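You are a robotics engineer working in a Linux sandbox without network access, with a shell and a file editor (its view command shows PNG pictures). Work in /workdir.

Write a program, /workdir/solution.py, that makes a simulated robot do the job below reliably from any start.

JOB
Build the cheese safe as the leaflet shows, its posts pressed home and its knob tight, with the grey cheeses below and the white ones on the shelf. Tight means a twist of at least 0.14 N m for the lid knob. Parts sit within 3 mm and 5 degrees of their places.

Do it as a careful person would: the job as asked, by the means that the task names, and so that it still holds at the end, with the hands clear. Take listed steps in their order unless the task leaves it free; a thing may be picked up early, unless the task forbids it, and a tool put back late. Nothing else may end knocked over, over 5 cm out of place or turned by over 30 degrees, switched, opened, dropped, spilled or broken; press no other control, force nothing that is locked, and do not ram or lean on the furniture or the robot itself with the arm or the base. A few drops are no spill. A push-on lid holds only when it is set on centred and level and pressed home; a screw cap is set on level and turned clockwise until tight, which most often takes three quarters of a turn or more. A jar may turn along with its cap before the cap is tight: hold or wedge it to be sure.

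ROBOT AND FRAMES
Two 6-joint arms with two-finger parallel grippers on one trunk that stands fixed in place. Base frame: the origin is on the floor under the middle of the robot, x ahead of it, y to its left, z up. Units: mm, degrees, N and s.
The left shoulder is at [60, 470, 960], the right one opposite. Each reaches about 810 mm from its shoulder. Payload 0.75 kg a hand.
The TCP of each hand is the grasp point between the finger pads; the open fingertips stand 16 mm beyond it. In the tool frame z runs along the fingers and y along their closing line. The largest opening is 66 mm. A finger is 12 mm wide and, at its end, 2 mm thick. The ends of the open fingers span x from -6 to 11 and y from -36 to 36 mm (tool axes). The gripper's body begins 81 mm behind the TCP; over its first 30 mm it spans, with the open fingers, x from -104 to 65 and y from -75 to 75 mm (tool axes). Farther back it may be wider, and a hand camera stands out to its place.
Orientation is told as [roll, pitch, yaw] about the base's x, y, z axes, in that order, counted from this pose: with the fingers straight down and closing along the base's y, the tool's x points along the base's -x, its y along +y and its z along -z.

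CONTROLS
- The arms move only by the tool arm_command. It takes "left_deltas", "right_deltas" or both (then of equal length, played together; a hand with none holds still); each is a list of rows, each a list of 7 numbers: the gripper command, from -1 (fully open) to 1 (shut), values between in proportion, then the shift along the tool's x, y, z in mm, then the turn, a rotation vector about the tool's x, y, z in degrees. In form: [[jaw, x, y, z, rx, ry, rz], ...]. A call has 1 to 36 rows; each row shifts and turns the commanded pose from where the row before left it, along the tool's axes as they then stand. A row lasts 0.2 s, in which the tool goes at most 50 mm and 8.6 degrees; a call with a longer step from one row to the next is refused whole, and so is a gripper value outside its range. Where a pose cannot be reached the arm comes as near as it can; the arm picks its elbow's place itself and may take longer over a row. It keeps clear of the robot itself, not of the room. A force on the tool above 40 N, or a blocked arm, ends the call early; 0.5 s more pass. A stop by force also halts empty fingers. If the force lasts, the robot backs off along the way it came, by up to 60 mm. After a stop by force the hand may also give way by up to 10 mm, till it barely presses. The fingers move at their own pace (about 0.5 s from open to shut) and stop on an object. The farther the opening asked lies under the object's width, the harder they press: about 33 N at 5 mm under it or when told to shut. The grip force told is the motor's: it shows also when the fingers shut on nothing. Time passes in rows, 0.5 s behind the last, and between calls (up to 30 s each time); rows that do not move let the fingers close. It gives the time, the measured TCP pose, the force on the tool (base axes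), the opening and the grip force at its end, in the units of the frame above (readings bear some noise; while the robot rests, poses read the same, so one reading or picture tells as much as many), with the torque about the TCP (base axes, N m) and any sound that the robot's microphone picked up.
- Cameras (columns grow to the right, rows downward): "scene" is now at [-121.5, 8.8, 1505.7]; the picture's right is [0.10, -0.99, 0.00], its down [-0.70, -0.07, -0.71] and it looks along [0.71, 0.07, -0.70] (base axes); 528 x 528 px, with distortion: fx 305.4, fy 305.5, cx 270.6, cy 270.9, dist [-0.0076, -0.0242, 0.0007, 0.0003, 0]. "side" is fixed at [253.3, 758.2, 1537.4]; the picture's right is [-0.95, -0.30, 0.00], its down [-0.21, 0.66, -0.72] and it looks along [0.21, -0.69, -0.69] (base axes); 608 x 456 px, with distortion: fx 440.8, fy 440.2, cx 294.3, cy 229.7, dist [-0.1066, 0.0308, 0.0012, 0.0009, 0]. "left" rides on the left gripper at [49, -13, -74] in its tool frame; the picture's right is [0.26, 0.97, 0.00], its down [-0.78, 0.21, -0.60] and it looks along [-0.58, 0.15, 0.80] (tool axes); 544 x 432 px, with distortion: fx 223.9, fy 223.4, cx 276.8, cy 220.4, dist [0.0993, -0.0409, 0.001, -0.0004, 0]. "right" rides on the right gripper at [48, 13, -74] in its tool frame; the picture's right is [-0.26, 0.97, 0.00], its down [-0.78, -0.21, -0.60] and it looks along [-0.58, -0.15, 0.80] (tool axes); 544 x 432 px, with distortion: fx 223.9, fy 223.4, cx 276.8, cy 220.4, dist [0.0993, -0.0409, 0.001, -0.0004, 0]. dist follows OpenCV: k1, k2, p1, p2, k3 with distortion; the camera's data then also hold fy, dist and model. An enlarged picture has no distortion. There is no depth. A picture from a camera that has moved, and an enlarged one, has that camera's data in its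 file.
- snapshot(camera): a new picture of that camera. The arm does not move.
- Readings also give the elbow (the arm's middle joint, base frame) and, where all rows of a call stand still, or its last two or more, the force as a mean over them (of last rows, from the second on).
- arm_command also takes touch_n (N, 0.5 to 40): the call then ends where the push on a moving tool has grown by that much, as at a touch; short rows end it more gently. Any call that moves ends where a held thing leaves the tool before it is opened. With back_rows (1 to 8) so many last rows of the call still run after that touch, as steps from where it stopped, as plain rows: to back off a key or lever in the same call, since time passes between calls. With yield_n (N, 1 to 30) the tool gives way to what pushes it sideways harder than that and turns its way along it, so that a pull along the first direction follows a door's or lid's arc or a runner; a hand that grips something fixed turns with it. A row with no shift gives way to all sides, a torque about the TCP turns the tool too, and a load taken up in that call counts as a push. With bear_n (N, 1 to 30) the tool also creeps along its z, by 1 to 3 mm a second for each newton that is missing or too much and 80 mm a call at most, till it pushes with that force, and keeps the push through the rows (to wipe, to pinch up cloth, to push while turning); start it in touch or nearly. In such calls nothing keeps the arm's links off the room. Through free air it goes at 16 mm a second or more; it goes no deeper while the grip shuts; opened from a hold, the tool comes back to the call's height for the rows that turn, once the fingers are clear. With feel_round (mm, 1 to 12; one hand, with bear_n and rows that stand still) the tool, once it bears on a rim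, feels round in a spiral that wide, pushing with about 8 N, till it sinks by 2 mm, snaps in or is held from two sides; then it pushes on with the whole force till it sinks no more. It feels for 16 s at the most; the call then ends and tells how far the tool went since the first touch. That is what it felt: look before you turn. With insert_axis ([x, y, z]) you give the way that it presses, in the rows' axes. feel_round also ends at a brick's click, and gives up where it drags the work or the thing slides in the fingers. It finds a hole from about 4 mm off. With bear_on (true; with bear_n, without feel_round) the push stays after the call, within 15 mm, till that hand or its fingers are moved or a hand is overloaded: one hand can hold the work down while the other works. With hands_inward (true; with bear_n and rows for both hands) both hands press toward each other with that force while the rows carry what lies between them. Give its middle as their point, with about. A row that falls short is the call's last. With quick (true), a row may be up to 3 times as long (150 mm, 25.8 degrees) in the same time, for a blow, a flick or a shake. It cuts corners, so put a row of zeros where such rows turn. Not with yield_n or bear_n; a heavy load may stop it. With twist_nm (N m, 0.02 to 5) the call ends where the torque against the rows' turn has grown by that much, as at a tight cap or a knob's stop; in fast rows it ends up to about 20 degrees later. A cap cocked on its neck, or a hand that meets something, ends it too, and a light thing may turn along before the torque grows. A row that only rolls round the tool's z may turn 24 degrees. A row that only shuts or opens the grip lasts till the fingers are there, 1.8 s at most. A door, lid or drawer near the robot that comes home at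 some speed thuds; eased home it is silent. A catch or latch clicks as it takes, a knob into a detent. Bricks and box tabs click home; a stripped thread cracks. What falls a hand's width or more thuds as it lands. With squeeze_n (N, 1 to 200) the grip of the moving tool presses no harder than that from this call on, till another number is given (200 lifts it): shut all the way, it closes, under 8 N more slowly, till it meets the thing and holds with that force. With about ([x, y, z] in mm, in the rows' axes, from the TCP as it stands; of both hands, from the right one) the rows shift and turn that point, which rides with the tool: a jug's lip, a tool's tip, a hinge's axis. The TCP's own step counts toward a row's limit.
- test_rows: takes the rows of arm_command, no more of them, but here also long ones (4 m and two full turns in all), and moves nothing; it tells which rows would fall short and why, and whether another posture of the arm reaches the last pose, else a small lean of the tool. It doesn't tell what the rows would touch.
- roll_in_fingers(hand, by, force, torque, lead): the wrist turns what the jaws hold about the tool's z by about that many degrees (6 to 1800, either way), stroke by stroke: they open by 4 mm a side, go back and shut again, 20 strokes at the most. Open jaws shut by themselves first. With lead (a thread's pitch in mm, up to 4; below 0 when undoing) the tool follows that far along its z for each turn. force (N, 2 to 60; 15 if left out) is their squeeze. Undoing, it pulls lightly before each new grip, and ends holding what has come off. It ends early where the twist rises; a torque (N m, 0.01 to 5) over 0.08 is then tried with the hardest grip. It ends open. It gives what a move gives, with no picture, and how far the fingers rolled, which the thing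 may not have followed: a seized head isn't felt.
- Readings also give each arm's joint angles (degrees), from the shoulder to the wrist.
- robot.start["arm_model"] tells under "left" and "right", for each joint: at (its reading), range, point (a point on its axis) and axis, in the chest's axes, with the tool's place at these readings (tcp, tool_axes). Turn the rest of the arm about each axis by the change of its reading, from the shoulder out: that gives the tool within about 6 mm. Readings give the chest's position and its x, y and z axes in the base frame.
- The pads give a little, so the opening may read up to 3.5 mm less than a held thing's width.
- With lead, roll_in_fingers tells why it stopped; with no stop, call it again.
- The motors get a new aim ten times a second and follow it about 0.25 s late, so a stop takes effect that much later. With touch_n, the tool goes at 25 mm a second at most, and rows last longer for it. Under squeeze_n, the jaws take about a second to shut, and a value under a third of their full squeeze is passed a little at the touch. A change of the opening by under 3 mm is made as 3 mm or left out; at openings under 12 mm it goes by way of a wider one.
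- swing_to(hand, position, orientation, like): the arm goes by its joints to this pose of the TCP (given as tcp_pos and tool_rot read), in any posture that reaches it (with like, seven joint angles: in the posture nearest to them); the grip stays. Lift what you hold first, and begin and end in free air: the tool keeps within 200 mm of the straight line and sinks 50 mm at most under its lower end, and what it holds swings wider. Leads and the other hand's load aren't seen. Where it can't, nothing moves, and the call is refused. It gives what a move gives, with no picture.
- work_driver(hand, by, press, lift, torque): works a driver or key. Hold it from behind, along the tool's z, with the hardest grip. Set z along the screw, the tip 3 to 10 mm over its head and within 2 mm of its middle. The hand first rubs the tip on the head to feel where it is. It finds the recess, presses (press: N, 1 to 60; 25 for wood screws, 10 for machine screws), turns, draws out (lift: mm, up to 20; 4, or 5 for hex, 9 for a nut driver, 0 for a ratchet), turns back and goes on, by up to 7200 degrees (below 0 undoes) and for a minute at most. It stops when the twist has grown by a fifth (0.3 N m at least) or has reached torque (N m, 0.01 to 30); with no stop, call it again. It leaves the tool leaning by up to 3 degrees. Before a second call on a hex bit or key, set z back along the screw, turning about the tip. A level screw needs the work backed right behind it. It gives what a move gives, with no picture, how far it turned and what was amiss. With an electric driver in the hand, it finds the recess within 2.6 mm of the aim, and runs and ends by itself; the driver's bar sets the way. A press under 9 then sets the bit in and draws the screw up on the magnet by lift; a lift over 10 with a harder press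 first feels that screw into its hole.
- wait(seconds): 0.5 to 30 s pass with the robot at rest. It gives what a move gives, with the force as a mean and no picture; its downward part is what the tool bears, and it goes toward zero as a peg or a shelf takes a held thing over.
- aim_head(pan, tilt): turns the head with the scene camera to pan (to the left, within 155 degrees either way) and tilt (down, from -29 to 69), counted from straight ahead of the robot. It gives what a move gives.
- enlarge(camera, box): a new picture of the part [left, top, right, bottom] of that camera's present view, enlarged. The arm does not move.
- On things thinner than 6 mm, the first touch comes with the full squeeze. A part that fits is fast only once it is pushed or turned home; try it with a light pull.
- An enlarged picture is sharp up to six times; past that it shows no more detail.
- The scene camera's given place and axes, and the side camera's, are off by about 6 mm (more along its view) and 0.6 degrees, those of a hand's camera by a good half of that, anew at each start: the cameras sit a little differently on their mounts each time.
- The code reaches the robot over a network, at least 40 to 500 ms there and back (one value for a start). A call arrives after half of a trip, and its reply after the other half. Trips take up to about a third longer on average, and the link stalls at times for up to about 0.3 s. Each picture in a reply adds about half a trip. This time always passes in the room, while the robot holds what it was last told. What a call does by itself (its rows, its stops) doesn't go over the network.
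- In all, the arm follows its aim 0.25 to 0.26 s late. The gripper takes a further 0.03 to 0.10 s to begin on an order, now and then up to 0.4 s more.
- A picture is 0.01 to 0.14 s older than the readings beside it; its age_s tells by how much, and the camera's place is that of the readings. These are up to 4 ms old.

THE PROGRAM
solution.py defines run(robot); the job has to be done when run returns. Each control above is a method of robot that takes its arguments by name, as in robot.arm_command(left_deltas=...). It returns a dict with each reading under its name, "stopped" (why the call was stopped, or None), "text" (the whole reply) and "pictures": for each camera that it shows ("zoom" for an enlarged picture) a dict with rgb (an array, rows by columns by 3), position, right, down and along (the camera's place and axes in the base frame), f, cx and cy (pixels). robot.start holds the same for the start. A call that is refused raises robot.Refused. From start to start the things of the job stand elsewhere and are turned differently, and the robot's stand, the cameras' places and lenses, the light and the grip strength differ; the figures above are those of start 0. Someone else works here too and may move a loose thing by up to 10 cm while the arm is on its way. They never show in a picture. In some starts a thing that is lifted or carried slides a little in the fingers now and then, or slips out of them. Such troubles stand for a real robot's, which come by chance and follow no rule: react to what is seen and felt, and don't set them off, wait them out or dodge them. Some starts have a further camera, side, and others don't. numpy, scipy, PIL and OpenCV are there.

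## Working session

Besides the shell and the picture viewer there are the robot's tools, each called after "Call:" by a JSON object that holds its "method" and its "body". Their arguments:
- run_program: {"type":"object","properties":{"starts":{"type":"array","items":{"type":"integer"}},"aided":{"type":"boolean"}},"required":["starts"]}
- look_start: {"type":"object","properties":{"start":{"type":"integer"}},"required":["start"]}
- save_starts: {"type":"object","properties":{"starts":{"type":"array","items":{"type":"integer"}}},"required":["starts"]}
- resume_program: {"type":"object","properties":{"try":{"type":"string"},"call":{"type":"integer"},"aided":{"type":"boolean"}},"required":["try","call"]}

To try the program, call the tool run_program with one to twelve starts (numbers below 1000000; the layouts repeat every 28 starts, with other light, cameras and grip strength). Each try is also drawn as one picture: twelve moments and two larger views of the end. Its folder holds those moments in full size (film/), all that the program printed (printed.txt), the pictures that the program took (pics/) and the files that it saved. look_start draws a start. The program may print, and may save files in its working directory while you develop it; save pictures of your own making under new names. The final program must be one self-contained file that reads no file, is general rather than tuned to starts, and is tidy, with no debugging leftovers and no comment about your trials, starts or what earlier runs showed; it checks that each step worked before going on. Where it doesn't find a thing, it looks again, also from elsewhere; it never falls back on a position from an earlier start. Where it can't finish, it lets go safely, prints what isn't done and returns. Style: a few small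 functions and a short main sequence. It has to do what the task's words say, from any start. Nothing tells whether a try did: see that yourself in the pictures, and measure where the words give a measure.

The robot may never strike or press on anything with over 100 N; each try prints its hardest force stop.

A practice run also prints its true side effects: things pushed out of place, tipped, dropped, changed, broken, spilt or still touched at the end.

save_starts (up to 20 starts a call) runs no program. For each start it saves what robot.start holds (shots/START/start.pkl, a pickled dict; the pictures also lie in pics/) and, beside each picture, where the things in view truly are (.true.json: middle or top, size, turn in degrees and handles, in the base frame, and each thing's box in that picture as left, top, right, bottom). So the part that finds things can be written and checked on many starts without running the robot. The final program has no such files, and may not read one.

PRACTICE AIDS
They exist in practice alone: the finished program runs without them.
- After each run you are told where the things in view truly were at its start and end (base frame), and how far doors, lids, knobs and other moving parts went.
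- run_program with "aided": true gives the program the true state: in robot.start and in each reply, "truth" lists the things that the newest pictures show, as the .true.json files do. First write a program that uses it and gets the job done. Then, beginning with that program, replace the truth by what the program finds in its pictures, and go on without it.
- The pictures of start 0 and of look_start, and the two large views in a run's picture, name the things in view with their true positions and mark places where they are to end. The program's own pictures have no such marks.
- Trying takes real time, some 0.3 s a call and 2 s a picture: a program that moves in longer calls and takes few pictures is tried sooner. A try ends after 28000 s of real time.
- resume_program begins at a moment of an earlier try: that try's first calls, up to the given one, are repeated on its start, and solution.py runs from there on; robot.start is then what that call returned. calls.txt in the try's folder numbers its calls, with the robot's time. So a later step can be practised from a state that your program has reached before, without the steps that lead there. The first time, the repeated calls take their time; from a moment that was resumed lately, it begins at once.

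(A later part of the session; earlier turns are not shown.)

```bash
cd /workdir && cat src/50_plan.py src/60_bench.py
```

```text
# ---------------------------------------------------------------- choosing grips and ways

def aim(heading, tilt, roll=0):
    """The turn of a tool that leans from straight down by tilt, toward that heading."""
    return about(2, heading) @ about(1, -tilt) @ DOWN @ about(2, roll)


def grip_at(point, heading, tilt, roll, depth=4):
    """A tool pose with the point between the pads, so far beyond the TCP."""
    return pose(point, aim(heading, tilt, roll)) @ pose((-3, 0, -depth))


def lifted(T, rise):
    return pose((0, 0, rise)) @ T


def backed(T, way):
    return T @ pose((0, 0, -way))


class Room:
    """The solids that an arm has to keep clear of."""

    def __init__(self, things):
        solids = [(thing.pose, np.array(solid[:3]), solid[3]) for thing in things for solid in thing.shape.solids]
        self.back = np.array([inverse(T @ pose(ranges.mean(1))) for T, ranges, _ in solids])
        self.radius = np.array([radius for *_, radius in solids])
        self.half = np.array([np.ptp(ranges, axis=1) / 2 - (radius, radius, 0) for _, ranges, radius in solids])

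    def gaps(self, points, k=slice(None)):
        """The distance from each solid to each point."""
        own = points @ self.back[k, :3, :3].transpose(0, 2, 1) + self.back[k, None, :3, 3]
        out = np.maximum(np.abs(own) - self.half[k, None], 0)
        return np.hypot(np.maximum(np.hypot(out[..., 0], out[..., 1]) - self.radius[k, None], 0), out[..., 2])

    def gap(self, points, weights=1):
        middle = points.mean(0, keepdims=True)
        near = self.gaps(middle)[:, 0] < np.linalg.norm(points - middle, axis=1).max() + 40
        return (self.gaps(points, near) * weights).min(initial=40)

    def clearance(self, chain, q, opening):
        """How far the hand and the forearm stay off; the fingertips' gaps count more, as they are known best."""
        tool, (_, _, elbow, wrist, *_), _ = chain.links(q)
        fingers = np.vstack([(FINGER_SKIN + (0, opening / 2, 0)) * (1, side, 1) for side in (1, -1)])
        limb = np.vstack([np.linspace(carry(tool, (0, 0, -150)), wrist, 3), np.linspace(wrist, elbow, 10)])
        return min(self.gap(carry(tool, fingers), np.interp(fingers[:, 2], (-40, 10), (1, 2.5))),
                   self.gap(carry(tool, PALM_SKIN)), self.gaps(limb).min() - 36)


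def strain(chain, tool):
    """The joint angles for a tool pose, and a cost that grows near the ends of the reach and the joints."""
    spare, q = chain.spare(tool), chain.joints(tool)
    play = min((q - LIMITS[:, 0]).min(), (LIMITS[:, 1] - q).min())
    return q, (12 / spare) ** 2 + (9 / play) ** 2 if spare > 3 and play > 5 else np.inf


def station_cost(arm, room, tool, opening, rise, most=np.inf):
    """The cost of taking or leaving a thing with this tool pose, and the free pose to come from and go to."""
    (q, cost), (high, more) = strain(arm.chain, tool), strain(arm.chain, lifted(tool, rise))
    cost = max(cost, more) + (np.abs(q - high).max() / 60) ** 2
    if cost >= most:
        return np.inf, None
    gap = room.clearance(arm.chain, q, opening)
    if gap < 1 or cost + (10 / gap) ** 2 >= most:
        return np.inf, None
    ways = []
    for out in (backed(tool, 50), lifted(backed(tool, 35), 25), lifted(tool, 45), lifted(backed(tool, 20), 55)):
        (end, extra), middle = strain(arm.chain, out), arm.chain.joints(between(tool, out, 2)[0])
        if extra < np.inf:
            stops = (middle, 1), (end, 1.5), (raised(arm.chain, end, 35), 2), (raised(arm.chain, end, 70), 2)
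            gaps = [gap] + [room.clearance(arm.chain, joints, opening) / share for joints, share in stops]
            ways.append((cost + extra / 4 + (10 / max(min(gaps), .1)) ** 2, out))
    return min(ways, key=lambda way: way[0], default=(np.inf, None))


def raised(chain, q, rise):
    """The joints with the tool that much higher, and drawn in as far as the reach needs."""
    tool = lifted(chain.tool(q), rise)
    wrist = carry(tool, (0, 0, -HAND)) - chain.shoulder
    share = min(1, np.sqrt(max(585 ** 2 - wrist[2] ** 2, 1)) / np.hypot(*wrist[:2]))
    return np.clip(chain.joints(pose((*(share - 1) * wrist[:2], 0)) @ tool), LIMITS[:, 0] + 8, LIMITS[:, 1] - 8)


def route(arm, room, goal, least=.2):
    """Tool poses on a clear way to the goal's joint angles, led over the things as far as needed; or None."""
    chain, start = arm.chain, arm.joints
    load = [carry(arm.load.local, points) for points in arm.load.shape.skins()] if arm.load else []

    def gap(q):
        return min([room.clearance(chain, q, max(arm.jaw, arm.opening))] + [room.gap(carry(chain.tool(q), p)) for p in load])

    ends, ways = [(chain.tool(q), gap(q)) for q in (start, goal)], []
    up, down = ([q] + [raised(chain, q, rise) for rise in range(28, 200, 28)] for q in (start, goal))
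    for first, last in sorted(product((0, 1, 2, 4, 7), repeat=2), key=sum):
        knots = up[:first + 1] + down[last::-1]
        path = [q for a, b in zip(knots, knots[1:])
                for q in np.linspace(a, b, int(max(np.abs(b - a) * (9, 9, 8, 4, 4, 3)) / 20) + 2)[1:]]
        tools = [chain.tool(q) for q in path]
        wanted = [min([22] + [.8 * free + .1 * apart(end, tool) for end, free in ends]) for tool in tools]
        ways.append((min((gap(q) + 1) / (need + 1) for q, need in zip(path, wanted)), tools))
        if ways[-1][0] >= 1:
            break
    share, tools = max(ways, key=lambda way: way[0])
    return tools if share > least else None

# ---------------------------------------------------------------- the bench

PARK, WORK_TOP = np.array([-32, -5, 85, 0, 75, 0.]), 780
TRUNK = Body('trunk', holder_shape((-200, 205), (-500, 500), (0, 835)))
STANDING, WOBBLE = np.array([1, 1, .05, .03, .03, 1.]), np.array([.15, .15, .05, .03, .03, .1])
NUDGES, SLIPS = np.outer((2, 8), STANDING), np.outer((1, 4, 10), (1, .3, 1, .8, 2, .8))
ROLLS = (1.2, 1.2, .5, .1, .1, .1), (3, 3, 4, 12, 12, 12), (8, 8, 5, 12, 12, 12)


class Bench:
    """The arms, the cameras, the things, and what is believed of their poses."""

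    def __init__(self, robot):
        self.robot, self.belief, self.watcher, self.plan = robot, Belief(), None, None
        self.things, self.lost, self.misses, self.shunned, self.mounted = [], [], [], [], {}
        picture = robot.start['pictures']['scene']
        self.head = Body('head', local=picture_pose(picture))
        self.eye = Camera('scene', picture, np.eye(4), self.head)
        self.belief.doubt(self.eye, (5, 5, 8, .5, .5, .5))
        self.table = Body('table', SHAPES['table'], pose((0, 0, WORK_TOP)))
        self.arms = left, right = [Arm(robot, side, self.belief) for side in ('left', 'right')]
        left.other, right.other = right, left

    @property
    def base(self):
        return self.named('base')[0]

    def named(self, name):
        return [thing for thing in self.things if thing.name == name]

    def add(self, name, local, parent):
        self.things.append(Body(name, SHAPES[name], local, parent))
        return self.things[-1]

    def hand_over(self, thing, parent, spread, local=None):
        """From now on the thing rides on that parent."""
        thing.put(thing.pose if local is None else parent.pose @ local, parent)
        self.belief.doubt(thing, spread, keep=0)

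    def room(self, without=None, extra=()):
        return Room([self.table, TRUNK, *extra] + [thing for thing in self.things if thing is not without])

    def view(self, points, most=6):
        return View(self.eye.shoot(self.robot, points, most), self.eye)

    def bodies(self):
        """All that may hide a thing."""
        return [thing for thing in self.things if thing not in self.lost] + [part for arm in self.arms for part in arm.parts]

    def match(self, views, seen):
        """Fits the bodies to the views, leaving out those that don't fit; returns those that fit well."""
        while True:
            fit = Fit(views, seen, self.bodies(), self.belief).search().polish()
            tried, seen = seen, [body for body in seen if fit.shows(body, .4)]
            if seen and all(body in seen or fit.count(body)[0] < 25 for body in tried):
                self.belief.learn(fit)
                return [body for body in seen if fit.shows(body, .7)]
            fit.undo()
            if not seen:
                return []

    def seek(self, views, thing, arm):
        """Looks for a thing with more and more doubt of its pose, and takes the best fit; tells whether there is one.

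        A cheese's outline tells its middle well but hardly its lean, so its turn is left as it was.
        """
        held, cheese, fits = thing is arm.load, thing.shape is CHEESE, []
        known, turn = self.belief.cover, thing.local[:3, :3]
        for level, spread in enumerate(ROLLS if cheese else SLIPS if held else NUDGES):
            self.belief.cover = known.copy()
            self.belief.doubt(thing, spread, frame=arm.pinch if held and not cheese else pose(thing.centre))
            fit = Fit(views, [thing], self.bodies(), self.belief).search().polish()
            if fit.shows(thing, .45):
                fits.append((fit.count(thing)[1] - .07 * level, level, fit, self.belief.cover))
            fit.undo()
            if fits and fits[-1][0] > .8:
                break
        _, level, fit, self.belief.cover = max(fits, default=(0, 0, None, known))
        if fit:
            self.belief.learn(fit)
        if cheese and level:
            thing.local = pose(carry(thing.local, CHEESE.middle), turn) @ pose(-CHEESE.middle)
            self.belief.doubt(thing, (1.5, 1.5, 1.5, .1, .1, .1), keep=0)
        return fit is not None

    def panorama(self):
        """Three enlarged pictures side by side, which show the whole work top."""
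        wide, side = self.eye.size[0], self.eye.size[0] / 3
        top = round(self.eye.project(carry(self.table.pose, [(490, 0, 30)]))[0][0, 1] - side / 2)
        tiles = [self.robot.enlarge(camera='scene', box=[k * side, top, (k + 1) * side, top + side])['pictures']['zoom']
                 for k in (0, 2, 1)]
        whole = {**tiles[2], 'cx': tiles[2]['cx'] + wide, 'rgb': np.tile(tiles[2]['rgb'], (1, 3, 1))}
        for tile in tiles:
            s = whole['f'] / tile['f']
            warp = np.array([[s, 0, whole['cx'] - s * tile['cx']], [0, s, whole['cy'] - s * tile['cy']]])
            cv2.warpAffine(tile['rgb'], warp, whole['rgb'].shape[1::-1], whole['rgb'], borderMode=cv2.BORDER_TRANSPARENT)
        return View(whole, self.eye)

    def look(self, arm, wanted=(), points=None, loose=None):
        """Corrects the poses of the hand, its load and the things; the head and a watching hand look at the points.

        The load and a loose thing may have moved, so they are fitted after the rest.
        """
        views, found = [arm.view()], []
        if points is not None:
            views += [self.view(points)] + [other.view(points) for other in self.arms if other is self.watcher]
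        for view in views:
            found += self.match([view], [thing for thing in self.things if thing not in (arm.load, loose)])
        for thing in wanted:
            if thing.shape is CHEESE and thing is not arm.load:
                check_stance(self, views, thing)
            if thing not in found and not self.seek(views, thing, arm):
                if thing is arm.load:
                    raise Trouble(f'the {thing.name} is not seen in the hand')
                self.miss(thing)

    def miss(self, thing, why='is not where it was'):
        self.lost.append(thing)
        self.misses.append(thing.pose)
        raise Trouble(f'the {thing.name} {why}')

    def travel(self, arm, tool):
        """Takes the hand to the tool pose. Where the other one is in the way and holds nothing, it is parked first."""
        for mover, goal in ((arm, tool), (arm.other, arm.other.chain.tool(PARK)), (arm, tool)):
            mover.sync(mover.command)
            path = route(mover, self.room(mover.load, mover.other.parts), mover.chain.joints(goal))
            if path is not None:
                self.watcher = None if self.watcher is mover else self.watcher
                mover.follow(path)
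                if mover is arm:
                    return
            elif not arm.other.jaw:
                break
        raise Trouble('there is no clear way')

    def watch(self, arm, points, tool):
        """Brings the idle hand to where it sees the points from another side than the working hand, bound for the tool pose."""
        other, middle, spots = arm.other, points.mean(0), []
        other.jaw = WIDEST
        room, sight = self.room(extra=arm.parts + [Body('hand', GRIPPER, tool)]), unit(middle - arm.camera.at)
        for heading, tilt, far in product(range(-120, 121, 15), (45, 55, 65, 75), (170, 220)):
            spot = backed(pose(middle + (0, 0, 35), aim(heading, tilt, 180)), far)
            (q, cost), eye = strain(other.chain, spot), (spot @ other.mount)[:3, 3]
            if cost < 1 and room.clearance(other.chain, q, WIDEST) > 35:
                spots.append((cost + 3 * hidden(eye, points, arm.parts).mean() + (unit(middle - eye) @ sight) ** 2, spot))
        for _, spot in sorted(spots, key=lambda spot: spot[0])[:8]:
            if route(other, room, other.chain.joints(spot), least=.9):
                with suppress(Trouble):
                    self.travel(other, spot)
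                    self.watcher = other
                return

    def park(self, *arms):
        for arm in arms:
            if np.abs(arm.joints - PARK).max() > 5:
                self.travel(arm, arm.chain.tool(PARK))

    def calibrate(self, arm):
        """Finds the camera's place on the hand from the fingers, and the joints' offsets from the kit."""
        middle = self.base.at
        for tilt, heading, opening in ((15, 25, WIDEST), (35, -15, 18)):
            spot = np.array([middle[0] - 110, middle[1] / 2 - 170 * arm.chain.sign, middle[2] + 230])
            arm.jaw = opening
            self.travel(arm, pose(spot, aim(heading * arm.chain.sign, tilt, 180)))
            views = [arm.view()]
            self.match(views, arm.fingers)
            if len(self.match(views, self.things)) < 3:
                raise Trouble(f'the {arm.name} hand does not see the kit')
        self.park(arm)
```

```bash
cd /workdir && cat src/65_survey.py src/70_kinds.py
```

```text
# ---------------------------------------------------------------- finding the things

AREA, CELL = ((320, 760), (-660, 660)), 220
WOOD, TEAL = ((15, 90), (4, 26), (27, 65)), ((20, 78), (-22, -7), (-10, 10))
GREY, WHITE = ((18, 64), (-3, 2), (-9, 8)), ((66, 100), (-6, 4), (-4, 24))
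FLAT, FACING = [spin(yaw) for yaw in range(-88, 90, 4)], [spin(yaw) for yaw in range(-24, 25, 4)]


class Looks:
    """A thing's colour, how it may stand or lie, the score that shows it, and how far it may lean."""

    def __init__(self, colour, standing, least, lying=(), lean=(.02, .02)):
        self.colour, self.standing, self.least, self.lying = colour, standing, least, list(lying)
        self.spread = np.array([5, 5, .05, *lean, 4])


def on_its_side(radius, middle, yaws):
    return [spin(yaw) @ pose((0, 0, radius), (0, 90, 0)) @ pose((0, 0, -middle)) for yaw in yaws]


def lies(T):
    return lean_of(T) > 45


LOOKS = {
    'base': Looks(WOOD, [lifted(T, BASE_HIGH) for T in FLAT], .33), 'lid': Looks(WOOD, FLAT, .4), 'shelf': Looks(WOOD, FLAT, .33),
    'row of posts': Looks(WOOD, FACING, .25), 'post': Looks(WOOD, [], .25, on_its_side(12, 57, range(0, 360, 6))),
    'long panel': Looks(TEAL, FACING, .22, lean=(.1, 1)), 'end panel': Looks(TEAL, FACING, .18, lean=(.1, 2)),
    'white cheese': Looks(WHITE, [pose()], .22, on_its_side(24.5, 16, range(100, 270, 20))),
    'grey cheese': Looks(GREY, [pose()], .17, on_its_side(24.5, 16, range(100, 270, 20))),
    'knob': Looks(WHITE, [pose()], .22, on_its_side(17, 22, range(0, 360, 20)))}
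KIT = ['lid', 'shelf', 'row of posts', *['long panel'] * 2, *['end panel'] * 2, *['white cheese', 'grey cheese'] * 2, 'knob']
TOPS = {'lid': LID_TOP, 'shelf': SHELF_THICK, 'base': 0, 'stand': TENON}


def silhouette(view, bodies):
    mask = np.zeros(view.size[::-1], np.uint8)
    for body in bodies:
        for block in body.shape.shown:
            pixels, p = view.project(carry(body.pose, block.points))
            if p[:, 2].min() > 15:
                cv2.fillConvexPoly(mask, cv2.convexHull(np.int32(pixels + .5)), 1)
    return mask > 0


def support(marks, tints, reach, shifts=np.zeros((1, 3))):
    """For each shift of the body, how near its marks lie to edges and how well its colour fills its outline.

    A line with the same on both sides, like a joint between boards, is no outline.
    """
    view, body = marks.view, marks.body
    (pixels, normals, _), mask = marks.linear([]), silhouette(view, [body])
    p = np.float32(view.project(carry(body.pose, marks.own))[1])[:, :, None] + np.float32(shifts @ view.pose[:3, :3]).T
    at = view.f * p[:, :2] / np.maximum(p[:, 2:], 1) + np.float32(view.axis[:, None])
    sides = [view.cells(at + np.float32(side * normals[:, :, None])) for side in (-5, 5)]
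    like, light = (np.array([tint[cells] for cells in sides]) for tint in tints)
    inside = np.array([mask[tuple(np.int32(pixels + side * normals + .5).T[::-1])] for side in (-5, 5)])
    real = np.abs(like[0] - like[1]) + np.abs(light[0] - light[1]) / 8 + (inside[0] == inside[1])[:, None]
    edges = (view.nearness(reach, normals, at) * np.minimum(real, 1)).sum(0) / (len(p) + 10)
    return edges * (like[inside].sum(0) / (inside.sum() + 4) - .25 * like[~inside].sum(0) / ((~inside).sum() + 4) + .3)


def guesses(view, shape, tints, stances):
    """Poses in a square around each of these, the likeliest first."""
    shifts, found = box(*[np.arange(2, CELL, 4) - CELL / 2] * 2, [0]), []
    for stance in stances:
        score = support(Marks(view, Body('guess', shape, stance), [], most=90), tints, 3, shifts)
        for _ in range(5):
            best = score.argmax()
            found.append((score[best], pose(shifts[best]) @ stance))
            score[np.linalg.norm(shifts - shifts[best], axis=1) < 15] = -1
    return [T for _, T in sorted(found, key=lambda guess: -guess[0])]


def all_over(stances, z):
    return [pose((x, y, z)) @ T for x, y, T in product(*(range(low + CELL // 2, high, CELL) for low, high in AREA), stances)]


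def merit(view, body, known, tints):
    """How well the view shows the body. A lid looks much like the boards of the work top, but for its stud."""
    score = support(Marks(view, body, known), tints, 2)[0]
    if body.name == 'lid':
        pixels, normals, _ = Marks(view, Body('stud', SHAPES['stud'], body.pose), known, gap=2).linear([])
        score += .4 * (view.nearness(2, normals, pixels[:, :, None]).sum() / (len(pixels) + 1) - .2)
    return score


def try_out(views, body, spread, known):
    """Fits a body that is only guessed, and leaves all else as it is."""
    belief = Belief()
    belief.doubt(body, spread, frame=pose(body.centre))
    return Fit(views, [body], known, belief).search(600).polish()


def check_stance(bench, views, cheese):
    """From afar a cheese on its side looks much like one that stands, so both are tried from near."""
    foot = pose((*cheese.centre[:2], carry(cheese.pose, CHEESE.points)[:, 2].min()))
    known, best = [body for body in bench.bodies() if body is not cheese], (0, cheese.pose)
    for stance in [pose()] + LOOKS[cheese.name].lying:
        body = Body(cheese.name, CHEESE, foot @ stance)
        count, share = try_out(views, body, (6, 6, 1.5, 1, 1, 8), known).count(body)
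        if count > 20 and share > (.87 if lies(stance) else .5):
            best = max(best, (share - .13 * lies(stance), body.pose), key=lambda found: found[0])
        if best[0] > .87:
            break
    if lies(best[1]) != lies(cheese.pose):
        cheese.put(best[1], cheese.parent)
        bench.belief.doubt(cheese, (2, 2, 2, 3, 3, 3), keep=0)
        raise Trouble(f'the {cheese.name} lies otherwise than it seemed')


def find(bench, view, name, stances, spread, hints=()):
    """The best pose for a thing of that name that the view shows besides the known ones, or None."""
    shape, looks, known = SHAPES[name], LOOKS[name], bench.bodies()
    alike = [body for body in known if body.name in LOOKS and LOOKS[body.name].colour == looks.colour]
    tints = view.tints(looks.colour, silhouette(view, alike))
    room, core, tries = Room(known + [bench.table]), np.vstack(list(shape.skins())), []
    for T in guesses(view, shape, tints, stances):
        points = carry(T, core)
        foot = points[points[:, 2] < points[:, 2].min() + 3].mean(0) - np.outer((3, 7, 12), (0, 0, 1))
        rests = name == 'base' or room.gaps(foot).min() == 0 and (room.gaps(points + (0, 0, 3)).min(0) == 0).mean() < .05
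        if rests and all(apart(T, other) > 14 for other, _ in tries):
            tries.append((T, spread))
        if len(tries) >= 30:
            break
    best = looks.least, None
    for T, spread in tries + [(T, (1.5, 1.5, 4, 1, 1, 1)) for T in hints]:
        body = Body(name, shape, T)
        if try_out([view], body, spread, known).shows(body, .5):
            against = lies(T) + sum(apart(body.pose, missed) < 40 for missed in bench.misses)
            best = max(best, (merit(view, body, known, tints) - .04 * against, body.pose), key=lambda found: found[0])
    return best[1]


def lookouts(bench):
    """Views of the work top: the head's first, then from each empty hand held high over it."""
    yield bench.panorama()
    for arm in bench.arms:
        for x, y in ((400, 330), (500, 260), (420, 70)) if arm.load is None else ():
            bench.travel(arm, pose(bench.table.at + (x, -y * arm.chain.sign, 290), aim(0, 15, 180)))
            yield arm.view()
        bench.park(arm)


def pin(bench, view, things):
    """Ties the poses of things that were just found to the view that showed them."""
    for thing in things:
        bench.belief.doubt(thing, LOOKS[thing.name].spread * (4, 4, 1, 1, 1, 1), keep=0, frame=pose(thing.centre))
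    bench.belief.learn(Fit([view], things, bench.bodies(), bench.belief).polish((1.3, 1.3)))


def unpack(bench, name, T):
    """Adds the things that were found at that pose, with their holders."""
    local = inverse(bench.table.pose) @ T
    if name == 'row of posts':
        posts = [bench.add('post', local @ pose((0, y, TENON)), bench.table) for y in ROW]
        bench.add('stand', local, bench.table)
        return posts
    if 'panel' in name:
        bench.add('rack', spin(yaw_of(T), local[:3, 3]), bench.table)
    return [bench.add(name, local, bench.table)]


def survey(bench):
    """Finds the base, which tells the work top's height, and then the rest of the kit."""
    wanted, bench.things = list(KIT), []
    for view in lookouts(bench):
        found = []
        for rise in () if bench.things else (0, -50, 50):
            T = find(bench, view, 'base', all_over(LOOKS['base'].standing, WORK_TOP + rise), (12, 12, 12, 0, 0, 4))
            if T is not None:
                bench.table.local = pose((0, 0, T[2, 3] - BASE_HIGH))
                bench.belief.doubt(bench.table, (0, 0, 10, 0, 0, 0), keep=0)
                found = unpack(bench, 'base', T)
                break
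        for name in list(wanted) if bench.things else ():
            T = find(bench, view, name, all_over(LOOKS[name].standing, bench.table.at[2]), LOOKS[name].spread)
            if T is not None:
                found += unpack(bench, name, T)
                wanted.remove(name)
        if found:
            pin(bench, view, found)
        if not wanted:
            return
    raise Trouble('not found: ' + ', '.join(wanted))


def relocate(bench, thing, hints):
    """Finds a thing again: at one of these poses, or wherever else it may stand or lie."""
    looks = LOOKS[thing.name]
    tops = [top for name in TOPS for top in bench.named(name) if thing not in top.line()]
    stances = all_over(looks.standing + looks.lying, bench.table.at[2])
    stances += [pose(top.at + (0, 0, TOPS[top.name])) @ T for top, T in product(tops, looks.standing + looks.lying)]
    for view in lookouts(bench):
        T = find(bench, view, thing.name, stances, looks.spread, hints)
        if T is not None:
            centre = carry(T, [thing.shape.middle])
            under = [top for top in tops if centre[0, 2] > top.at[2] and Room([top]).gap(centre * (1, 1, 0) + (0, 0, top.centre[2])) < 10]
            thing.put(T, max(under, key=lambda top: top.at[2], default=bench.table))
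            return pin(bench, view, [thing])
    raise Trouble(f'the {thing.name} is nowhere to be seen')
# ---------------------------------------------------------------- how each part is handled

HOVER, RAIL, THREAD, TIGHT, LID_PLAY = 14, HIGH - 9, 3, .14, (1, 1, 0, 0, 0, .6)
SKEWS = [sign * np.array([0, lean, yaw]) for lean, yaw in ((0, 0), (0, 3), (0, 5), (2, 6), (4, 6), (7, 6.5))
         for sign in (1, -1)][1:]


class Kind:
    """How a part is handled. Grips are (tool pose on the part, cost); turns are its symmetries.

    It comes free of its holder after a lift by out, and meets the rim of its place at the height rim. Where the
    reach demands it, it may be taken with skewed jaws, or be left to slide the last of the way down its grooves.
    """

    def __init__(self, grips, turns, width, opening, out, rim, play, squeeze=200, guide=0, skews=SKEWS[:1], slides=(0,)):
        self.grips, self.turns = sorted(grips, key=lambda grip: grip[1]), turns
        self.width, self.opening, self.out, self.rim, self.squeeze = width, opening, out, rim, squeeze
        self.play, self.guide, self.skews, self.slides, self.release = np.array(play), guide, skews, slides, width + 10


def leaning(points, headings, tilts, rolls=(180, 0), depth=4):
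    """Grips from these points, headings and tilts; those with the camera on top see more and are preferred."""
    return [(grip_at(point, heading, tilt, roll, depth), cost + (roll == 0))
            for (point, cost), heading, tilt, roll in product(points, headings, tilts, rolls)]


def rail_grips(places, headings):
    """Grips on a panel's top rail. Held far off its middle, a panel swings in the fingers."""
    return leaning([((0, y, RAIL), (y / 25) ** 2) for y in places], headings, (0, 20, 30, 40, 50, 55, 60, 65, 70, 80), depth=7)


QUARTERS, ANY_TURN, IN_GROOVES = range(0, 360, 90), range(0, 360, 10), (.5, .7, 4, .5, .3, .3)
POST_FOOT = Kind(leaning([((0, 0, z), z / 30) for z in (25, 45, 65)], QUARTERS, range(30, 81, 10)), [0], 24, 44, 0, 0, STANDING)
ROUND = Kind(leaning([((0, 0, 19), 0)], [0], range(12, 70, 8), depth=3) + leaning([((0, 0, 18), 2)], [0], range(12, 70, 8), depth=7),
             ANY_TURN, 49, 64, 40, 0, STANDING * 2, squeeze=4.5)
KINDS = {
    'post': Kind(leaning([((0, 0, z), z / 200) for z in (60, 85, 110)], [0], range(30, 81, 10), [180]),
                 QUARTERS, 24, 44, 28, TENON, (.2, .2, 1, .2, .2, .5)),
    'grey cheese': ROUND, 'white cheese': ROUND,
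    'end panel': Kind(rail_grips(range(-40, 41, 20), (90, -90)), [0], 6, 24, 32, POST_HIGH, IN_GROOVES,
                      guide=10, slides=(0, 10, 20)),
    'long panel': Kind(rail_grips(range(-75, 76, 15), [90]), (0, 180), 6, 30, 32, POST_HIGH, IN_GROOVES,
                       guide=10, skews=SKEWS, slides=(0, 10, 20, 30)),
    'shelf': Kind(leaning([((0, 0, 32), 0)], range(0, 180, 10), range(20, 71, 10), depth=6),
                  (0, 180), 18, 36, 25, POST_HIGH - LEDGE_HIGH, (1.5, 1.5, 2, 1, 1, 1)),
    'lid': Kind(leaning([((0, 0, 24), 0)], range(0, 180, 10), range(20, 61, 8), depth=11), (0, 180), 8, 26, 25, LID_UNDER, (2, 2, 2, 1, 1, 1)),
    'knob': Kind(leaning([((0, 0, 25), 0)], [0], range(20, 61, 8)), ANY_TURN, 34, 52, 30, STUD - THREAD, (1, 1, 2, 1, 1, 0), squeeze=22)}


class Plan:
    """Which arm takes a thing by which grip, and which of the equal poses of its place it goes to."""

    def __init__(self, bench, thing, place, kind=None, arms=None, most=np.inf):
        kind = self.kind = kind or KINDS[thing.name]
        self.thing, self.origin = thing, Body(thing.name, thing.shape, thing.local, thing.parent)
        self.cost, self.arm, self.final, self.rim, self.troubles = most, None, True, kind.rim, 0
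        rooms = bench.room(thing, extra=[place]), bench.room()
        for (grip, cost), arm in product(kind.grips, arms or bench.arms):
            cost += 5 * sum(grip is other for other in bench.shunned)
            more, last, end, way_out = self.ending(arm, rooms[0], place, grip, kind.slides, self.cost - cost)
            starts = [(pose(grip[:3, 3], skew) @ pose(turn=grip[:3, :3]), kind.out, skew @ skew / 25) for skew in kind.skews]
            rest, first, start, way_in = self.station(arm, rooms[1], thing, starts, kind.opening, self.cost - cost - more)
            if cost + more + rest < self.cost:
                self.cost, self.arm, self.chosen, self.entry, self.exit = cost + more + rest, arm, grip, way_in, way_out
                self.grip, self.pick, self.slide = spin(first) @ grip, spin(first) @ start, end[2, 3] - grip[2, 3]
                self.held, self.picks = self.grip, [spin(first) @ pick for pick, *_ in starts]
                self.place = Body(place.name, place.shape, place.local @ spin(last - first), place.parent)

    def station(self, arm, room, body, choices, opening, most):
        """The cheapest of these tool poses on the body, in any of its turns, and the free way to it."""
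        best = np.inf, None, None, None
        for (grip, rise, extra), turn in product(choices, self.kind.turns if most > 0 else ()):
            tool = body.pose @ spin(turn) @ grip
            cost, free = station_cost(arm, room, tool, opening, rise, min(best[0], most) - extra)
            if cost + extra < best[0]:
                best = cost + extra, turn, grip, inverse(tool) @ free
        return best

    def ending(self, arm, room, place, grip, slides, most):
        ends = [(lifted(grip, slide), self.rim + HOVER - slide, slide / 8) for slide in slides]
        return self.station(arm, room, place, ends, self.kind.release, most)

    def ease(self):
        """Skewed jaws make a panel bind in its rack: they are skewed no more than the hand's true place demands."""
        high, slack = lifted(self.thing.pose, self.kind.out), inverse(self.arm.hand.local)
        self.pick = max(self.picks, key=lambda pick: min(self.arm.chain.spare(high @ pick @ slack), 6))

    def slid(self):
        return apart(self.held, inverse(self.thing.local)) > 13

    def adapt(self, bench):
        """Chooses anew how the thing goes to its place, as it now lies in the fingers."""
        grip, place = inverse(self.thing.local), self.place
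        slides = range(0, 61, 10) if self.kind.guide and self.final else [0]
        _, turn, end, way_out = self.ending(self.arm, bench.room(self.thing, [place]), place, grip, slides, 80)
        if end is None:
            raise Trouble(f'the {place.name} has slid too far in the fingers')
        self.held, self.exit, self.slide, place.local = grip, way_out, end[2, 3] - grip[2, 3], place.local @ spin(turn)

    def turn_back(self):
        """From now on the thing is bound for where it came from."""
        self.place, self.held, self.exit = self.origin, self.grip, self.entry
        self.final, self.rim, self.slide = False, self.kind.out - 12 if self.kind.rim else 0, 0

    def tool(self, rise=0, aside=(0, 0)):
        """The tool pose that holds the thing so far over its place."""
        return pose((*aside, rise)) @ self.place.pose @ inverse(self.thing.local)

    def height(self):
        return self.thing.at[2] - self.place.at[2]

    def astray(self):
        """How far the thing's corners lie aside from the line over its place."""
        corners = self.thing.shape.bounds * ((0, 0, 1) if self.kind.turns is ANY_TURN else 1)
        return np.linalg.norm((carry(self.thing.pose, corners) - carry(self.place.pose, corners))[:, :2], axis=1).max()

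    def outline(self, rise):
        return around(self.thing.shape, lifted(self.place.pose, rise))


def around(shape, T):
    """Points around a thing at that pose."""
    return carry(T, shape.bounds + 20 * np.sign(shape.bounds - shape.middle))


def choose(bench, things, place):
    """The best plan for one of these things; where the way by a resting place is better, the plan to go there."""
    best = min((Plan(bench, thing, place, most=60) for thing in things), key=lambda plan: plan.cost)
    cost = best.cost - 4
    for thing, spot in product(things, resting_places(bench, place) if cost > 4 else ()):
        first, home = Plan(bench, thing, spot, most=cost), (thing.local, thing.parent)
        thing.local, thing.parent = spot.local, spot.parent
        second = Plan(bench, thing, place, most=cost - first.cost)
        thing.local, thing.parent = home
        if first.arm and second.arm and thing.parent is not spot.parent:
            best, cost, first.final, first.rim = first, first.cost + second.cost, False, 0
    if best.arm is None:
        bench.miss(things[0], 'is out of reach')
    return best


def resting_places(bench, place):
    """Where one hand can leave a thing for the other."""
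    if place.name == 'lid':
        return [Body('lid', place.shape, pose((-22, y, POST_HIGH)), bench.base) for y in (-35, 35)]
    if place.name in ('grey cheese', 'white cheese', 'knob'):
        spots = [Body(place.name, place.shape, pose((-4, y, TENON)), *bench.named('stand')) for y in (0, -60, 60)]
        return [spot for spot in spots if Room([bench.base]).gap(spot.centre[None]) > 31]
    return []
```

```bash
cd /workdir && cat src/80_skills.py src/90_main.py
```

```text
# ---------------------------------------------------------------- taking and leaving things

def grasp(bench, plan):
    arm, thing, kind = plan.arm, plan.thing, plan.kind
    arm.jaw = kind.opening
    bench.travel(arm, thing.pose @ plan.pick @ plan.entry)
    bench.look(arm, [thing], loose=thing)
    plan.ease()
    arm.glide(thing.pose @ plan.pick @ between(plan.entry, np.eye(4), 2)[0])
    bench.look(arm, [thing], loose=thing)
    arm.settle(thing.pose @ plan.pick, within=1.3)
    bench.look(arm, [thing])
    arm.grip(0, squeeze_n=kind.guide or kind.squeeze)
    if not .9 * kind.width - 2.5 < arm.opening < kind.width + 6:
        bench.miss(thing)


def hoist(arm, rise):
    """Lifts the load straight up, and pulls harder where it sticks."""
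    goal = lifted(arm.hand.pose, rise)
    for pull in (0, 4, 8, 12):
        arm.glide(goal, push=(0, 0, pull), free=False)
        if arm.hand.at[2] > goal[2, 3] - 6:
            return
    raise Trouble(f'the {arm.load.name} sticks')


def take(bench, plan):
    """Takes the thing out of its holder or its place. A panel is held lightly till then, so that it doesn't bind."""
    arm, thing, kind = plan.arm, plan.thing, plan.kind
    bench.park(arm.other)
    bench.shunned.append(plan.chosen)
    grasp(bench, plan)
    bench.shunned.pop()
    rise = max(kind.out, plan.rim + HOVER - plan.height() if plan.astray() < 15 else 0)
    arm.load, arm.heard, bench.plan, plan.origin.local = thing, '', plan, thing.local
    bench.hand_over(thing, arm.hand, (1.2, 1.2, 1.2, 1.5, 1.5, 1.5), inverse(plan.grip))
    hoist(arm, rise)
    if kind.guide:
        arm.grip(0, squeeze_n=kind.squeeze)
    bench.look(arm, [thing], around(thing.shape, thing.pose))
    withdraw(bench, arm)


def line_up(bench, plan):
    """Brings the held thing just over the rim of its place, unless it has slid in the fingers."""
    arm, rise = plan.arm, plan.rim + 8
    for _ in range(5):
        bench.look(arm, [bench.base] * (plan.final and len(bench.mounted) < 5) + [plan.thing], plan.outline(rise))
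        if plan.slid() or plan.height() < plan.rim + 8 and plan.astray() < 1.6:
            break
        rise = plan.rim + (4 if plan.astray() < 5 else 8)
        arm.settle(plan.tool(rise), plan.thing.local[:3, 3], upright=.3)


def sink(bench, plan, rise):
    """Lowers the held thing to that height; while it sticks, it circles under a light push. Tells whether it got there."""
    arm = plan.arm
    arm.glide(plan.tool(rise), gap=5, free=False)
    for radius in (0, 1, 1.8, 2.6, 3.5):
        if radius:
            circle = [plan.tool(plan.height(), aside) for aside in ring(radius, 0, count=12)[:, :2]]
            arm.follow(circle + [plan.tool(rise)], push=(0, 0, -2), free=False)
        bench.belief.doubt(bench.base, WOBBLE * 3)
        bench.look(arm, [plan.thing], plan.outline(rise))
        if lean_of(plan.thing.pose) > 6:
            return False
        if plan.height() < max(rise, plan.slide) + (3.5 if plan.rim else 11):
            return True
    return False


def lower(bench, plan):
    """Leads the held thing past the rim and down to its seat; tells whether it got there."""
    for rise in plan.rim - np.array([7, 20, 50, 90]):
        if rise > plan.slide + 4:
            if not sink(bench, plan, rise):
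                return False
            if plan.kind.guide and plan.height() < plan.rim - 12:
                plan.arm.grip(0, squeeze_n=plan.kind.guide)
    for _ in range(3):
        seated = sink(bench, plan, plan.slide - 1)
        if not seated or plan.astray() < 1.6 or plan.kind.guide:
            break
    return seated


def set_on_stud(bench, plan):
    """Sets the knob on the stud; while it stands on the stud's end, the robot feels round. Tells whether it is on."""
    arm = plan.arm
    for attempt in range(3):
        arm.glide(plan.tool(-1), gap=5, free=False)
        if attempt:
            with suppress(Trouble):
                drive({arm: [arm.command] * 2}, bear_n=4, feel_round=5, insert_axis=(-arm.command[2, :3]).tolist())
            arm.sync()
        bench.belief.doubt(plan.place.parent, LID_PLAY)
        bench.belief.doubt(bench.base, WOBBLE * 4)
        bench.look(arm, [plan.thing], plan.outline(0))
        if plan.height() < 1.8 or lean_of(plan.thing.pose) > 6:
            return lean_of(plan.thing.pose) < 6
    return False


def put_in(bench, plan):
    arm, tries = plan.arm, 2
    while tries > 0:
        if plan.slid():
            plan.adapt(bench)
        bench.travel(arm, plan.tool(plan.rim + HOVER))
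        bench.watch(arm, plan.outline(plan.rim), plan.tool(plan.slide))
        line_up(bench, plan)
        if plan.slid():
            tries -= .5
        elif (set_on_stud if plan.final and plan.thing.name == 'knob' else lower)(bench, plan):
            return
        else:
            tries -= 1
            hoist(arm, plan.rim + HOVER - plan.height())
            arm.grip(0, squeeze_n=plan.kind.squeeze)
    raise Trouble(f'the {plan.thing.name} does not go in')


def press_home(plan):
    """Pushes the post down harder and harder till it snaps in; a fresh grip frees it where it binds."""
    arm = plan.arm
    for _ in range(3):
        with suppress(Trouble):
            for force in range(10, 41, 6):
                if 'snap' not in arm.heard:
                    arm.follow([plan.tool(-1)] * 3, push=(0, 0, -force), free=False)
        arm.follow([arm.hand.pose] * 2, free=False)
        if 'snap' in arm.heard:
            return
        arm.grip(plan.kind.release)
        arm.settle(plan.tool(1))
        arm.grip(0)
    raise Trouble('the post does not snap in')


def leave(bench, plan):
    """Lets go, draws back and looks how the thing sits."""
    arm, thing = plan.arm, plan.thing
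    arm.load = bench.plan = None
    bench.hand_over(thing, plan.place.parent, plan.kind.play, plan.place.local)
    arm.grip(plan.kind.release)
    arm.glide(arm.hand.pose @ plan.exit, free=False)
    bench.belief.doubt(bench.base, WOBBLE * 3)
    bench.look(arm, [thing], plan.outline(0))


def sits(thing, place, within):
    off = thing.centre - place.centre
    return np.linalg.norm(off[:2]) < within and abs(off[2]) < 3.2 and lean_of(thing.pose) < 4


def mount(bench, place):
    """Brings a part to its place, by way of a resting place if need be, and sets it anew if it sits badly."""
    for within in (2, 2, 2.2, 2.5, 2.8):
        spare = [thing for thing in bench.named(place.name) if thing not in bench.mounted.values()]
        begun = [thing for thing in spare if thing.parent is not bench.table]
        if not bench.plan and place.name != 'post' and begun and sits(begun[0], place, within):
            bench.mounted[place] = begun[0]
        if place in bench.mounted:
            return
        if not bench.plan:
            take(bench, choose(bench, begun or spare, place))
        plan = bench.plan
        put_in(bench, plan)
        if place.name == 'post' and plan.final:
            press_home(plan)
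            bench.mounted[place] = plan.thing
        leave(bench, plan)
    raise Trouble(f'the {place.name} does not sit well')


def free_run(bench, arm, step, going):
    """How far the load goes up or down, step by step and within reach, while its gap to the other things is such."""
    room, skin, rise = bench.room(arm.load), carry(arm.load.pose, np.vstack(list(arm.load.shape.skins()))), 0
    while going(room.gap(skin + (0, 0, rise))) and arm.chain.spare(lifted(arm.hand.pose, rise + step)) > 3:
        rise += step
    return rise


def withdraw(bench, arm):
    """Lifts a held thing clear of the others, or draws the open hand back from them."""
    room, tool = bench.room(), arm.hand.pose
    if arm.load:
        hoist(arm, free_run(bench, arm, 4, lambda gap: gap < 12))
    elif room.clearance(arm.chain, arm.joints, arm.opening) < 30:
        arm.grip(min(max(arm.jaw, arm.opening + 10), WIDEST))
        free = station_cost(arm, room, tool, arm.jaw, 0)[1]
        arm.glide(backed(tool, 50) if free is None else free, free=False)


def recover(bench):
    """Frees the hands, finds again what has moved or slipped, and puts back what can't be brought to its place."""
    plan, hints = bench.plan, []
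    if plan:
        plan.troubles += 1
        plan.arm.grip(0, squeeze_n=plan.kind.squeeze)
        if plan.arm.opening < .55 * plan.kind.width:
            give_up(bench, plan)
        elif plan.troubles > 4:
            set_down(bench, plan)
        hints = [plan.origin.pose] + [lifted(plan.place.pose, rise) for rise in np.arange(0, plan.rim + 1, 14)]
    for arm in bench.arms:
        withdraw(bench, arm)
    while bench.lost:
        bench.park(*bench.arms)
        relocate(bench, bench.lost[0], [bench.lost[0].pose] + hints * (plan is not None and plan.thing is bench.lost[0]))
        bench.lost.pop(0)
    if bench.plan and plan.troubles > 1:
        put_back(bench, plan)


def give_up(bench, plan):
    """The thing is no longer in the hand, and has to be found again."""
    plan.thing.put(plan.thing.pose, bench.table)
    plan.arm.load = bench.plan = None
    bench.lost.append(plan.thing)


def put_back(bench, plan):
    bench.shunned.append(plan.chosen)
    plan.turn_back()
    put_in(bench, plan)
    leave(bench, plan)


def set_down(bench, plan):
    """Lowers the held thing onto whatever is under it, and lets go."""
    arm = plan.arm
    with suppress(Trouble):
        arm.glide(lifted(arm.hand.pose, free_run(bench, arm, -2, lambda gap: gap > 2)), gap=5, free=False)
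    give_up(bench, plan)
    arm.grip(plan.kind.release)


def persist(bench, step, *details, tries=10):
    """Does a step; when something goes wrong, sets things right and takes it up again."""
    bench.shunned = []
    for attempt in range(tries):
        try:
            if attempt:
                recover(bench)
            return step(bench, *details)
        except Trouble:
            if attempt == tries - 1:
                raise


def handy_pose(bench, home):
    """The pose near its home, clear of the other things, at which the base has the long panels' places best in reach."""
    base, stand = bench.base, Room(bench.named('stand'))
    room = Room([thing for thing in bench.things if base not in thing.line() and thing.name != 'stand'])
    tools = [spin(turn) @ grip_at((0, 0, POST_HIGH + HOVER + RAIL), 90, 60, 180, 7) for turn in (180, 0)]

    def worth(T):
        spare = max(min(arm.chain.spare(T @ pose((x, 0, 0)) @ tool) for arm, tool, x in zip(bench.arms, tools, sides))
                    for sides in ((POST_X, -POST_X), (-POST_X, POST_X)))
        return min(spare, 22) - np.sqrt(apart(T, base.pose))

    def clear(T):
        feet, body = CORNERS - (0, 0, BASE_HIGH), next(base.shape.skins())
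        return stand.gap(carry(T, feet)) > FOOT + 3 and room.gap(carry(T, body)) > 14

    shifts = [shift for radius in (30, 35, 39, 43) for shift in ring(radius, base.at[2] - home[2, 3]) if shift[0] < 0]
    poses = [pose(shift) @ home @ spin(turn) for shift, turn in product(shifts, range(-16, 17, 2))]
    return next(T for T in sorted(poses + [base.pose], key=worth, reverse=True) if apart(T, base.pose) < 1 or clear(T))


def drag(bench, goal):
    """Both hands, on the near posts, lead the base to that pose; the head then looks where it has got."""
    base, before = bench.base, [arm.hand.pose for arm in bench.arms]
    moves = [T @ inverse(base.pose) for T in between(base.pose, goal, 10)]
    drive({arm: arm.commands([move @ T for move in moves], 2.5 * unit((moves[-1] @ T - T)[:3, 3]))
           for arm, T in zip(bench.arms, before)})
    old, new = (np.array([complex(*T[:2, 3]) for T in hands]) for hands in (before, [arm.hand.pose for arm in bench.arms]))
    turn = np.angle(np.diff(new) / np.diff(old))[0]
    shift = new.mean() - old.mean() * np.exp(1j * turn)
    base.put(spin(np.degrees(turn), (shift.real, shift.imag, 0)) @ base.pose, bench.table)
    bench.belief.doubt(base, STANDING * 2)
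    bench.match([bench.view(carry(base.pose, base.shape.bounds * 1.3))], [base] + bench.named('post'))


def draw_near(bench, home):
    """Draws the base nearer and turns it a little, so that its far side comes within reach."""
    base, goal = bench.base, handy_pose(bench, home)
    posts = sorted(sorted(bench.named('post'), key=lambda post: post.at[0])[:2], key=lambda post: -post.at[1])
    plans = [Plan(bench, post, Body('post', post.shape, goal @ post.local), POST_FOOT, [arm])
             for arm, post in zip(bench.arms, posts)]
    if apart(base.pose, goal) < 10 or not all(plan.arm for plan in plans):
        return
    bench.park(*[arm for arm in bench.arms if arm is bench.watcher])
    for plan in plans:
        grasp(bench, plan)
    for _ in range(3):
        if apart(base.pose, goal) > 5:
            drag(bench, goal)
    for plan in plans:
        plan.arm.grip(POST_FOOT.opening)
    for plan in plans:
        plan.arm.glide(plan.arm.hand.pose @ plan.exit, free=False)
        bench.belief.doubt(base, WOBBLE * 3)
        bench.look(plan.arm)


def knob_grip(at, heading, tilt):
    return grip_at(at + (0, 0, 25), heading, tilt, 0)


def longest_stroke(bench, knob):
    """The arm, its tilt, and its first and last heading for the longest clockwise stroke about the knob."""
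    room, best = bench.room(knob), (0,)
    for arm, tilt in product(bench.arms, (44, 50, 56)):
        first = 150
        for heading in range(150, -151, -5):
            q, cost = strain(arm.chain, knob_grip(knob.at, heading, tilt))
            if cost > .4 or room.clearance(arm.chain, q, WIDEST) < 10:
                first = heading - 5
            elif first - heading > best[0]:
                best = first - heading, arm, tilt, (first + heading) / 2
    if best[0] < 30:
        raise Trouble('the knob is out of reach')
    span, arm, tilt, middle = best
    return arm, tilt, middle + min(span, 100) / 2, middle - min(span, 100) / 2


def is_tight(twists):
    """The readings hold some 0.05 N m of the joints' friction, so the last ones have to lie well over the mark."""
    return any(min(twists[-count:]) > TIGHT + margin for count, margin in ((2, .12), (4, .07), (8, .04)))


def tighten(bench):
    """Turns the knob stroke by stroke till it is tight, and keeps the lid in the middle as it goes."""
    (knob,), (lid,), kind = bench.named('knob'), bench.named('lid'), KINDS['knob']
    arm, tilt, first, last = longest_stroke(bench, knob)
    twists = [0]

    def look():
        bench.belief.doubt(lid, LID_PLAY)
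        bench.belief.doubt(knob, (0, 0, .2, 0, 0, 0))
        bench.belief.doubt(bench.base, WOBBLE * 4)
        bench.look(arm, [knob, lid], carry(lid.pose, lid.shape.bounds * (1, 1, 6) - (0, 0, 100)))

    bench.park(arm.other)
    arm.jaw = kind.opening
    bench.travel(arm, backed(knob_grip(knob.at, first, tilt), 40))
    for _ in range(int(2000 / (first - last))):
        look()
        arm.settle(knob_grip(knob.at, first, tilt), within=1.2)
        arm.grip(0, squeeze_n=kind.squeeze)
        heading, middle = first, np.r_[bench.base.at[:2], knob.at[2]]
        while heading > last and not is_tight(twists):
            heading = max(heading - (10 if max(twists[-3:]) < .11 else 2.5), last)
            arm.glide(knob_grip(middle, heading, tilt), push=(0, 0, -2), free=False)
            twists.append(arm.twist)
        if is_tight(twists):
            break
        arm.grip(kind.opening)
        arm.follow([knob_grip(knob.at, heading, tilt) for heading in np.linspace(last, first, 10)])
    for _ in range(3):
        look()
        aside = (bench.base.at - lid.at) * (1, 1, 0)
        if np.linalg.norm(aside) < 1.5:
            break
        arm.glide(pose(aside) @ arm.hand.pose, push=1.5 * unit(aside), free=False)
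    arm.grip(kind.opening)
    arm.glide(backed(arm.hand.pose, 50))
    if not is_tight(twists):
        raise Trouble('the knob does not get tight')


# ---------------------------------------------------------------- the job

def get_ready(bench):
    """Takes the hands out of the head's view, finds the kit, and learns where the hands truly are."""
    below = Room([Body('table', SHAPES['table'], pose((0, 0, min(arm.hand.at[2] for arm in bench.arms) - 70)))])
    for arm in bench.arms:
        arm.sync()
        arm.follow(route(arm, below, PARK, least=-1))
    survey(bench)
    for arm in bench.arms:
        bench.calibrate(arm)


def steps(bench):
    """The leaflet's steps in their order: what is done, by which function, and with what."""
    def part(name, local, parent):
        return name, mount, Body(name, SHAPES[name], local, parent)

    yield 'finding the kit', get_ready
    base, home, (shelf,), (lid,) = bench.base, bench.base.pose, bench.named('shelf'), bench.named('lid')
    yield from (part('post', pose(corner), base) for corner in CORNERS)
    yield 'drawing the base near', draw_near, home
    yield from (part('grey cheese', pose((0, y, 0)), base) for y in (-DISC_Y, DISC_Y))
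    yield from (part('end panel', spin(90 * side, (0, POST_Y * side, 0)), base) for side in (1, -1))
    yield part('shelf', spin(90, (0, 0, LEDGE_HIGH)), base)
    yield from (part('white cheese', pose((y * np.sign(shelf.local[1, 0]), 0, SHELF_THICK)), shelf) for y in (-DISC_Y, DISC_Y))
    yield 'drawing the base near', draw_near, home
    yield from (part('long panel', pose((x, 0, 0)), base) for x in (POST_X, -POST_X))
    yield part('lid', pose((0, 0, POST_HIGH - LID_UNDER)), base)
    yield part('knob', pose((0, 0, LID_TOP + THREAD)), lid)
    yield 'tightening the knob', tighten


def clear_hands(bench):
    """Puts back or sets down what is still held, and takes both hands away."""
    for let_go in (put_back, set_down):
        if bench.plan:
            with suppress(Trouble):
                let_go(bench, bench.plan)
    for arm in bench.arms:
        with suppress(Trouble):
            withdraw(bench, arm)
            bench.park(arm)


def run(robot):
    bench = Bench(robot)
    for what, step, *details in steps(bench):
        try:
            persist(bench, step, *details)
        except Trouble as trouble:
            print(f'Not done: {what} and all that follows ({trouble}).')
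            break
    clear_hands(bench)
```

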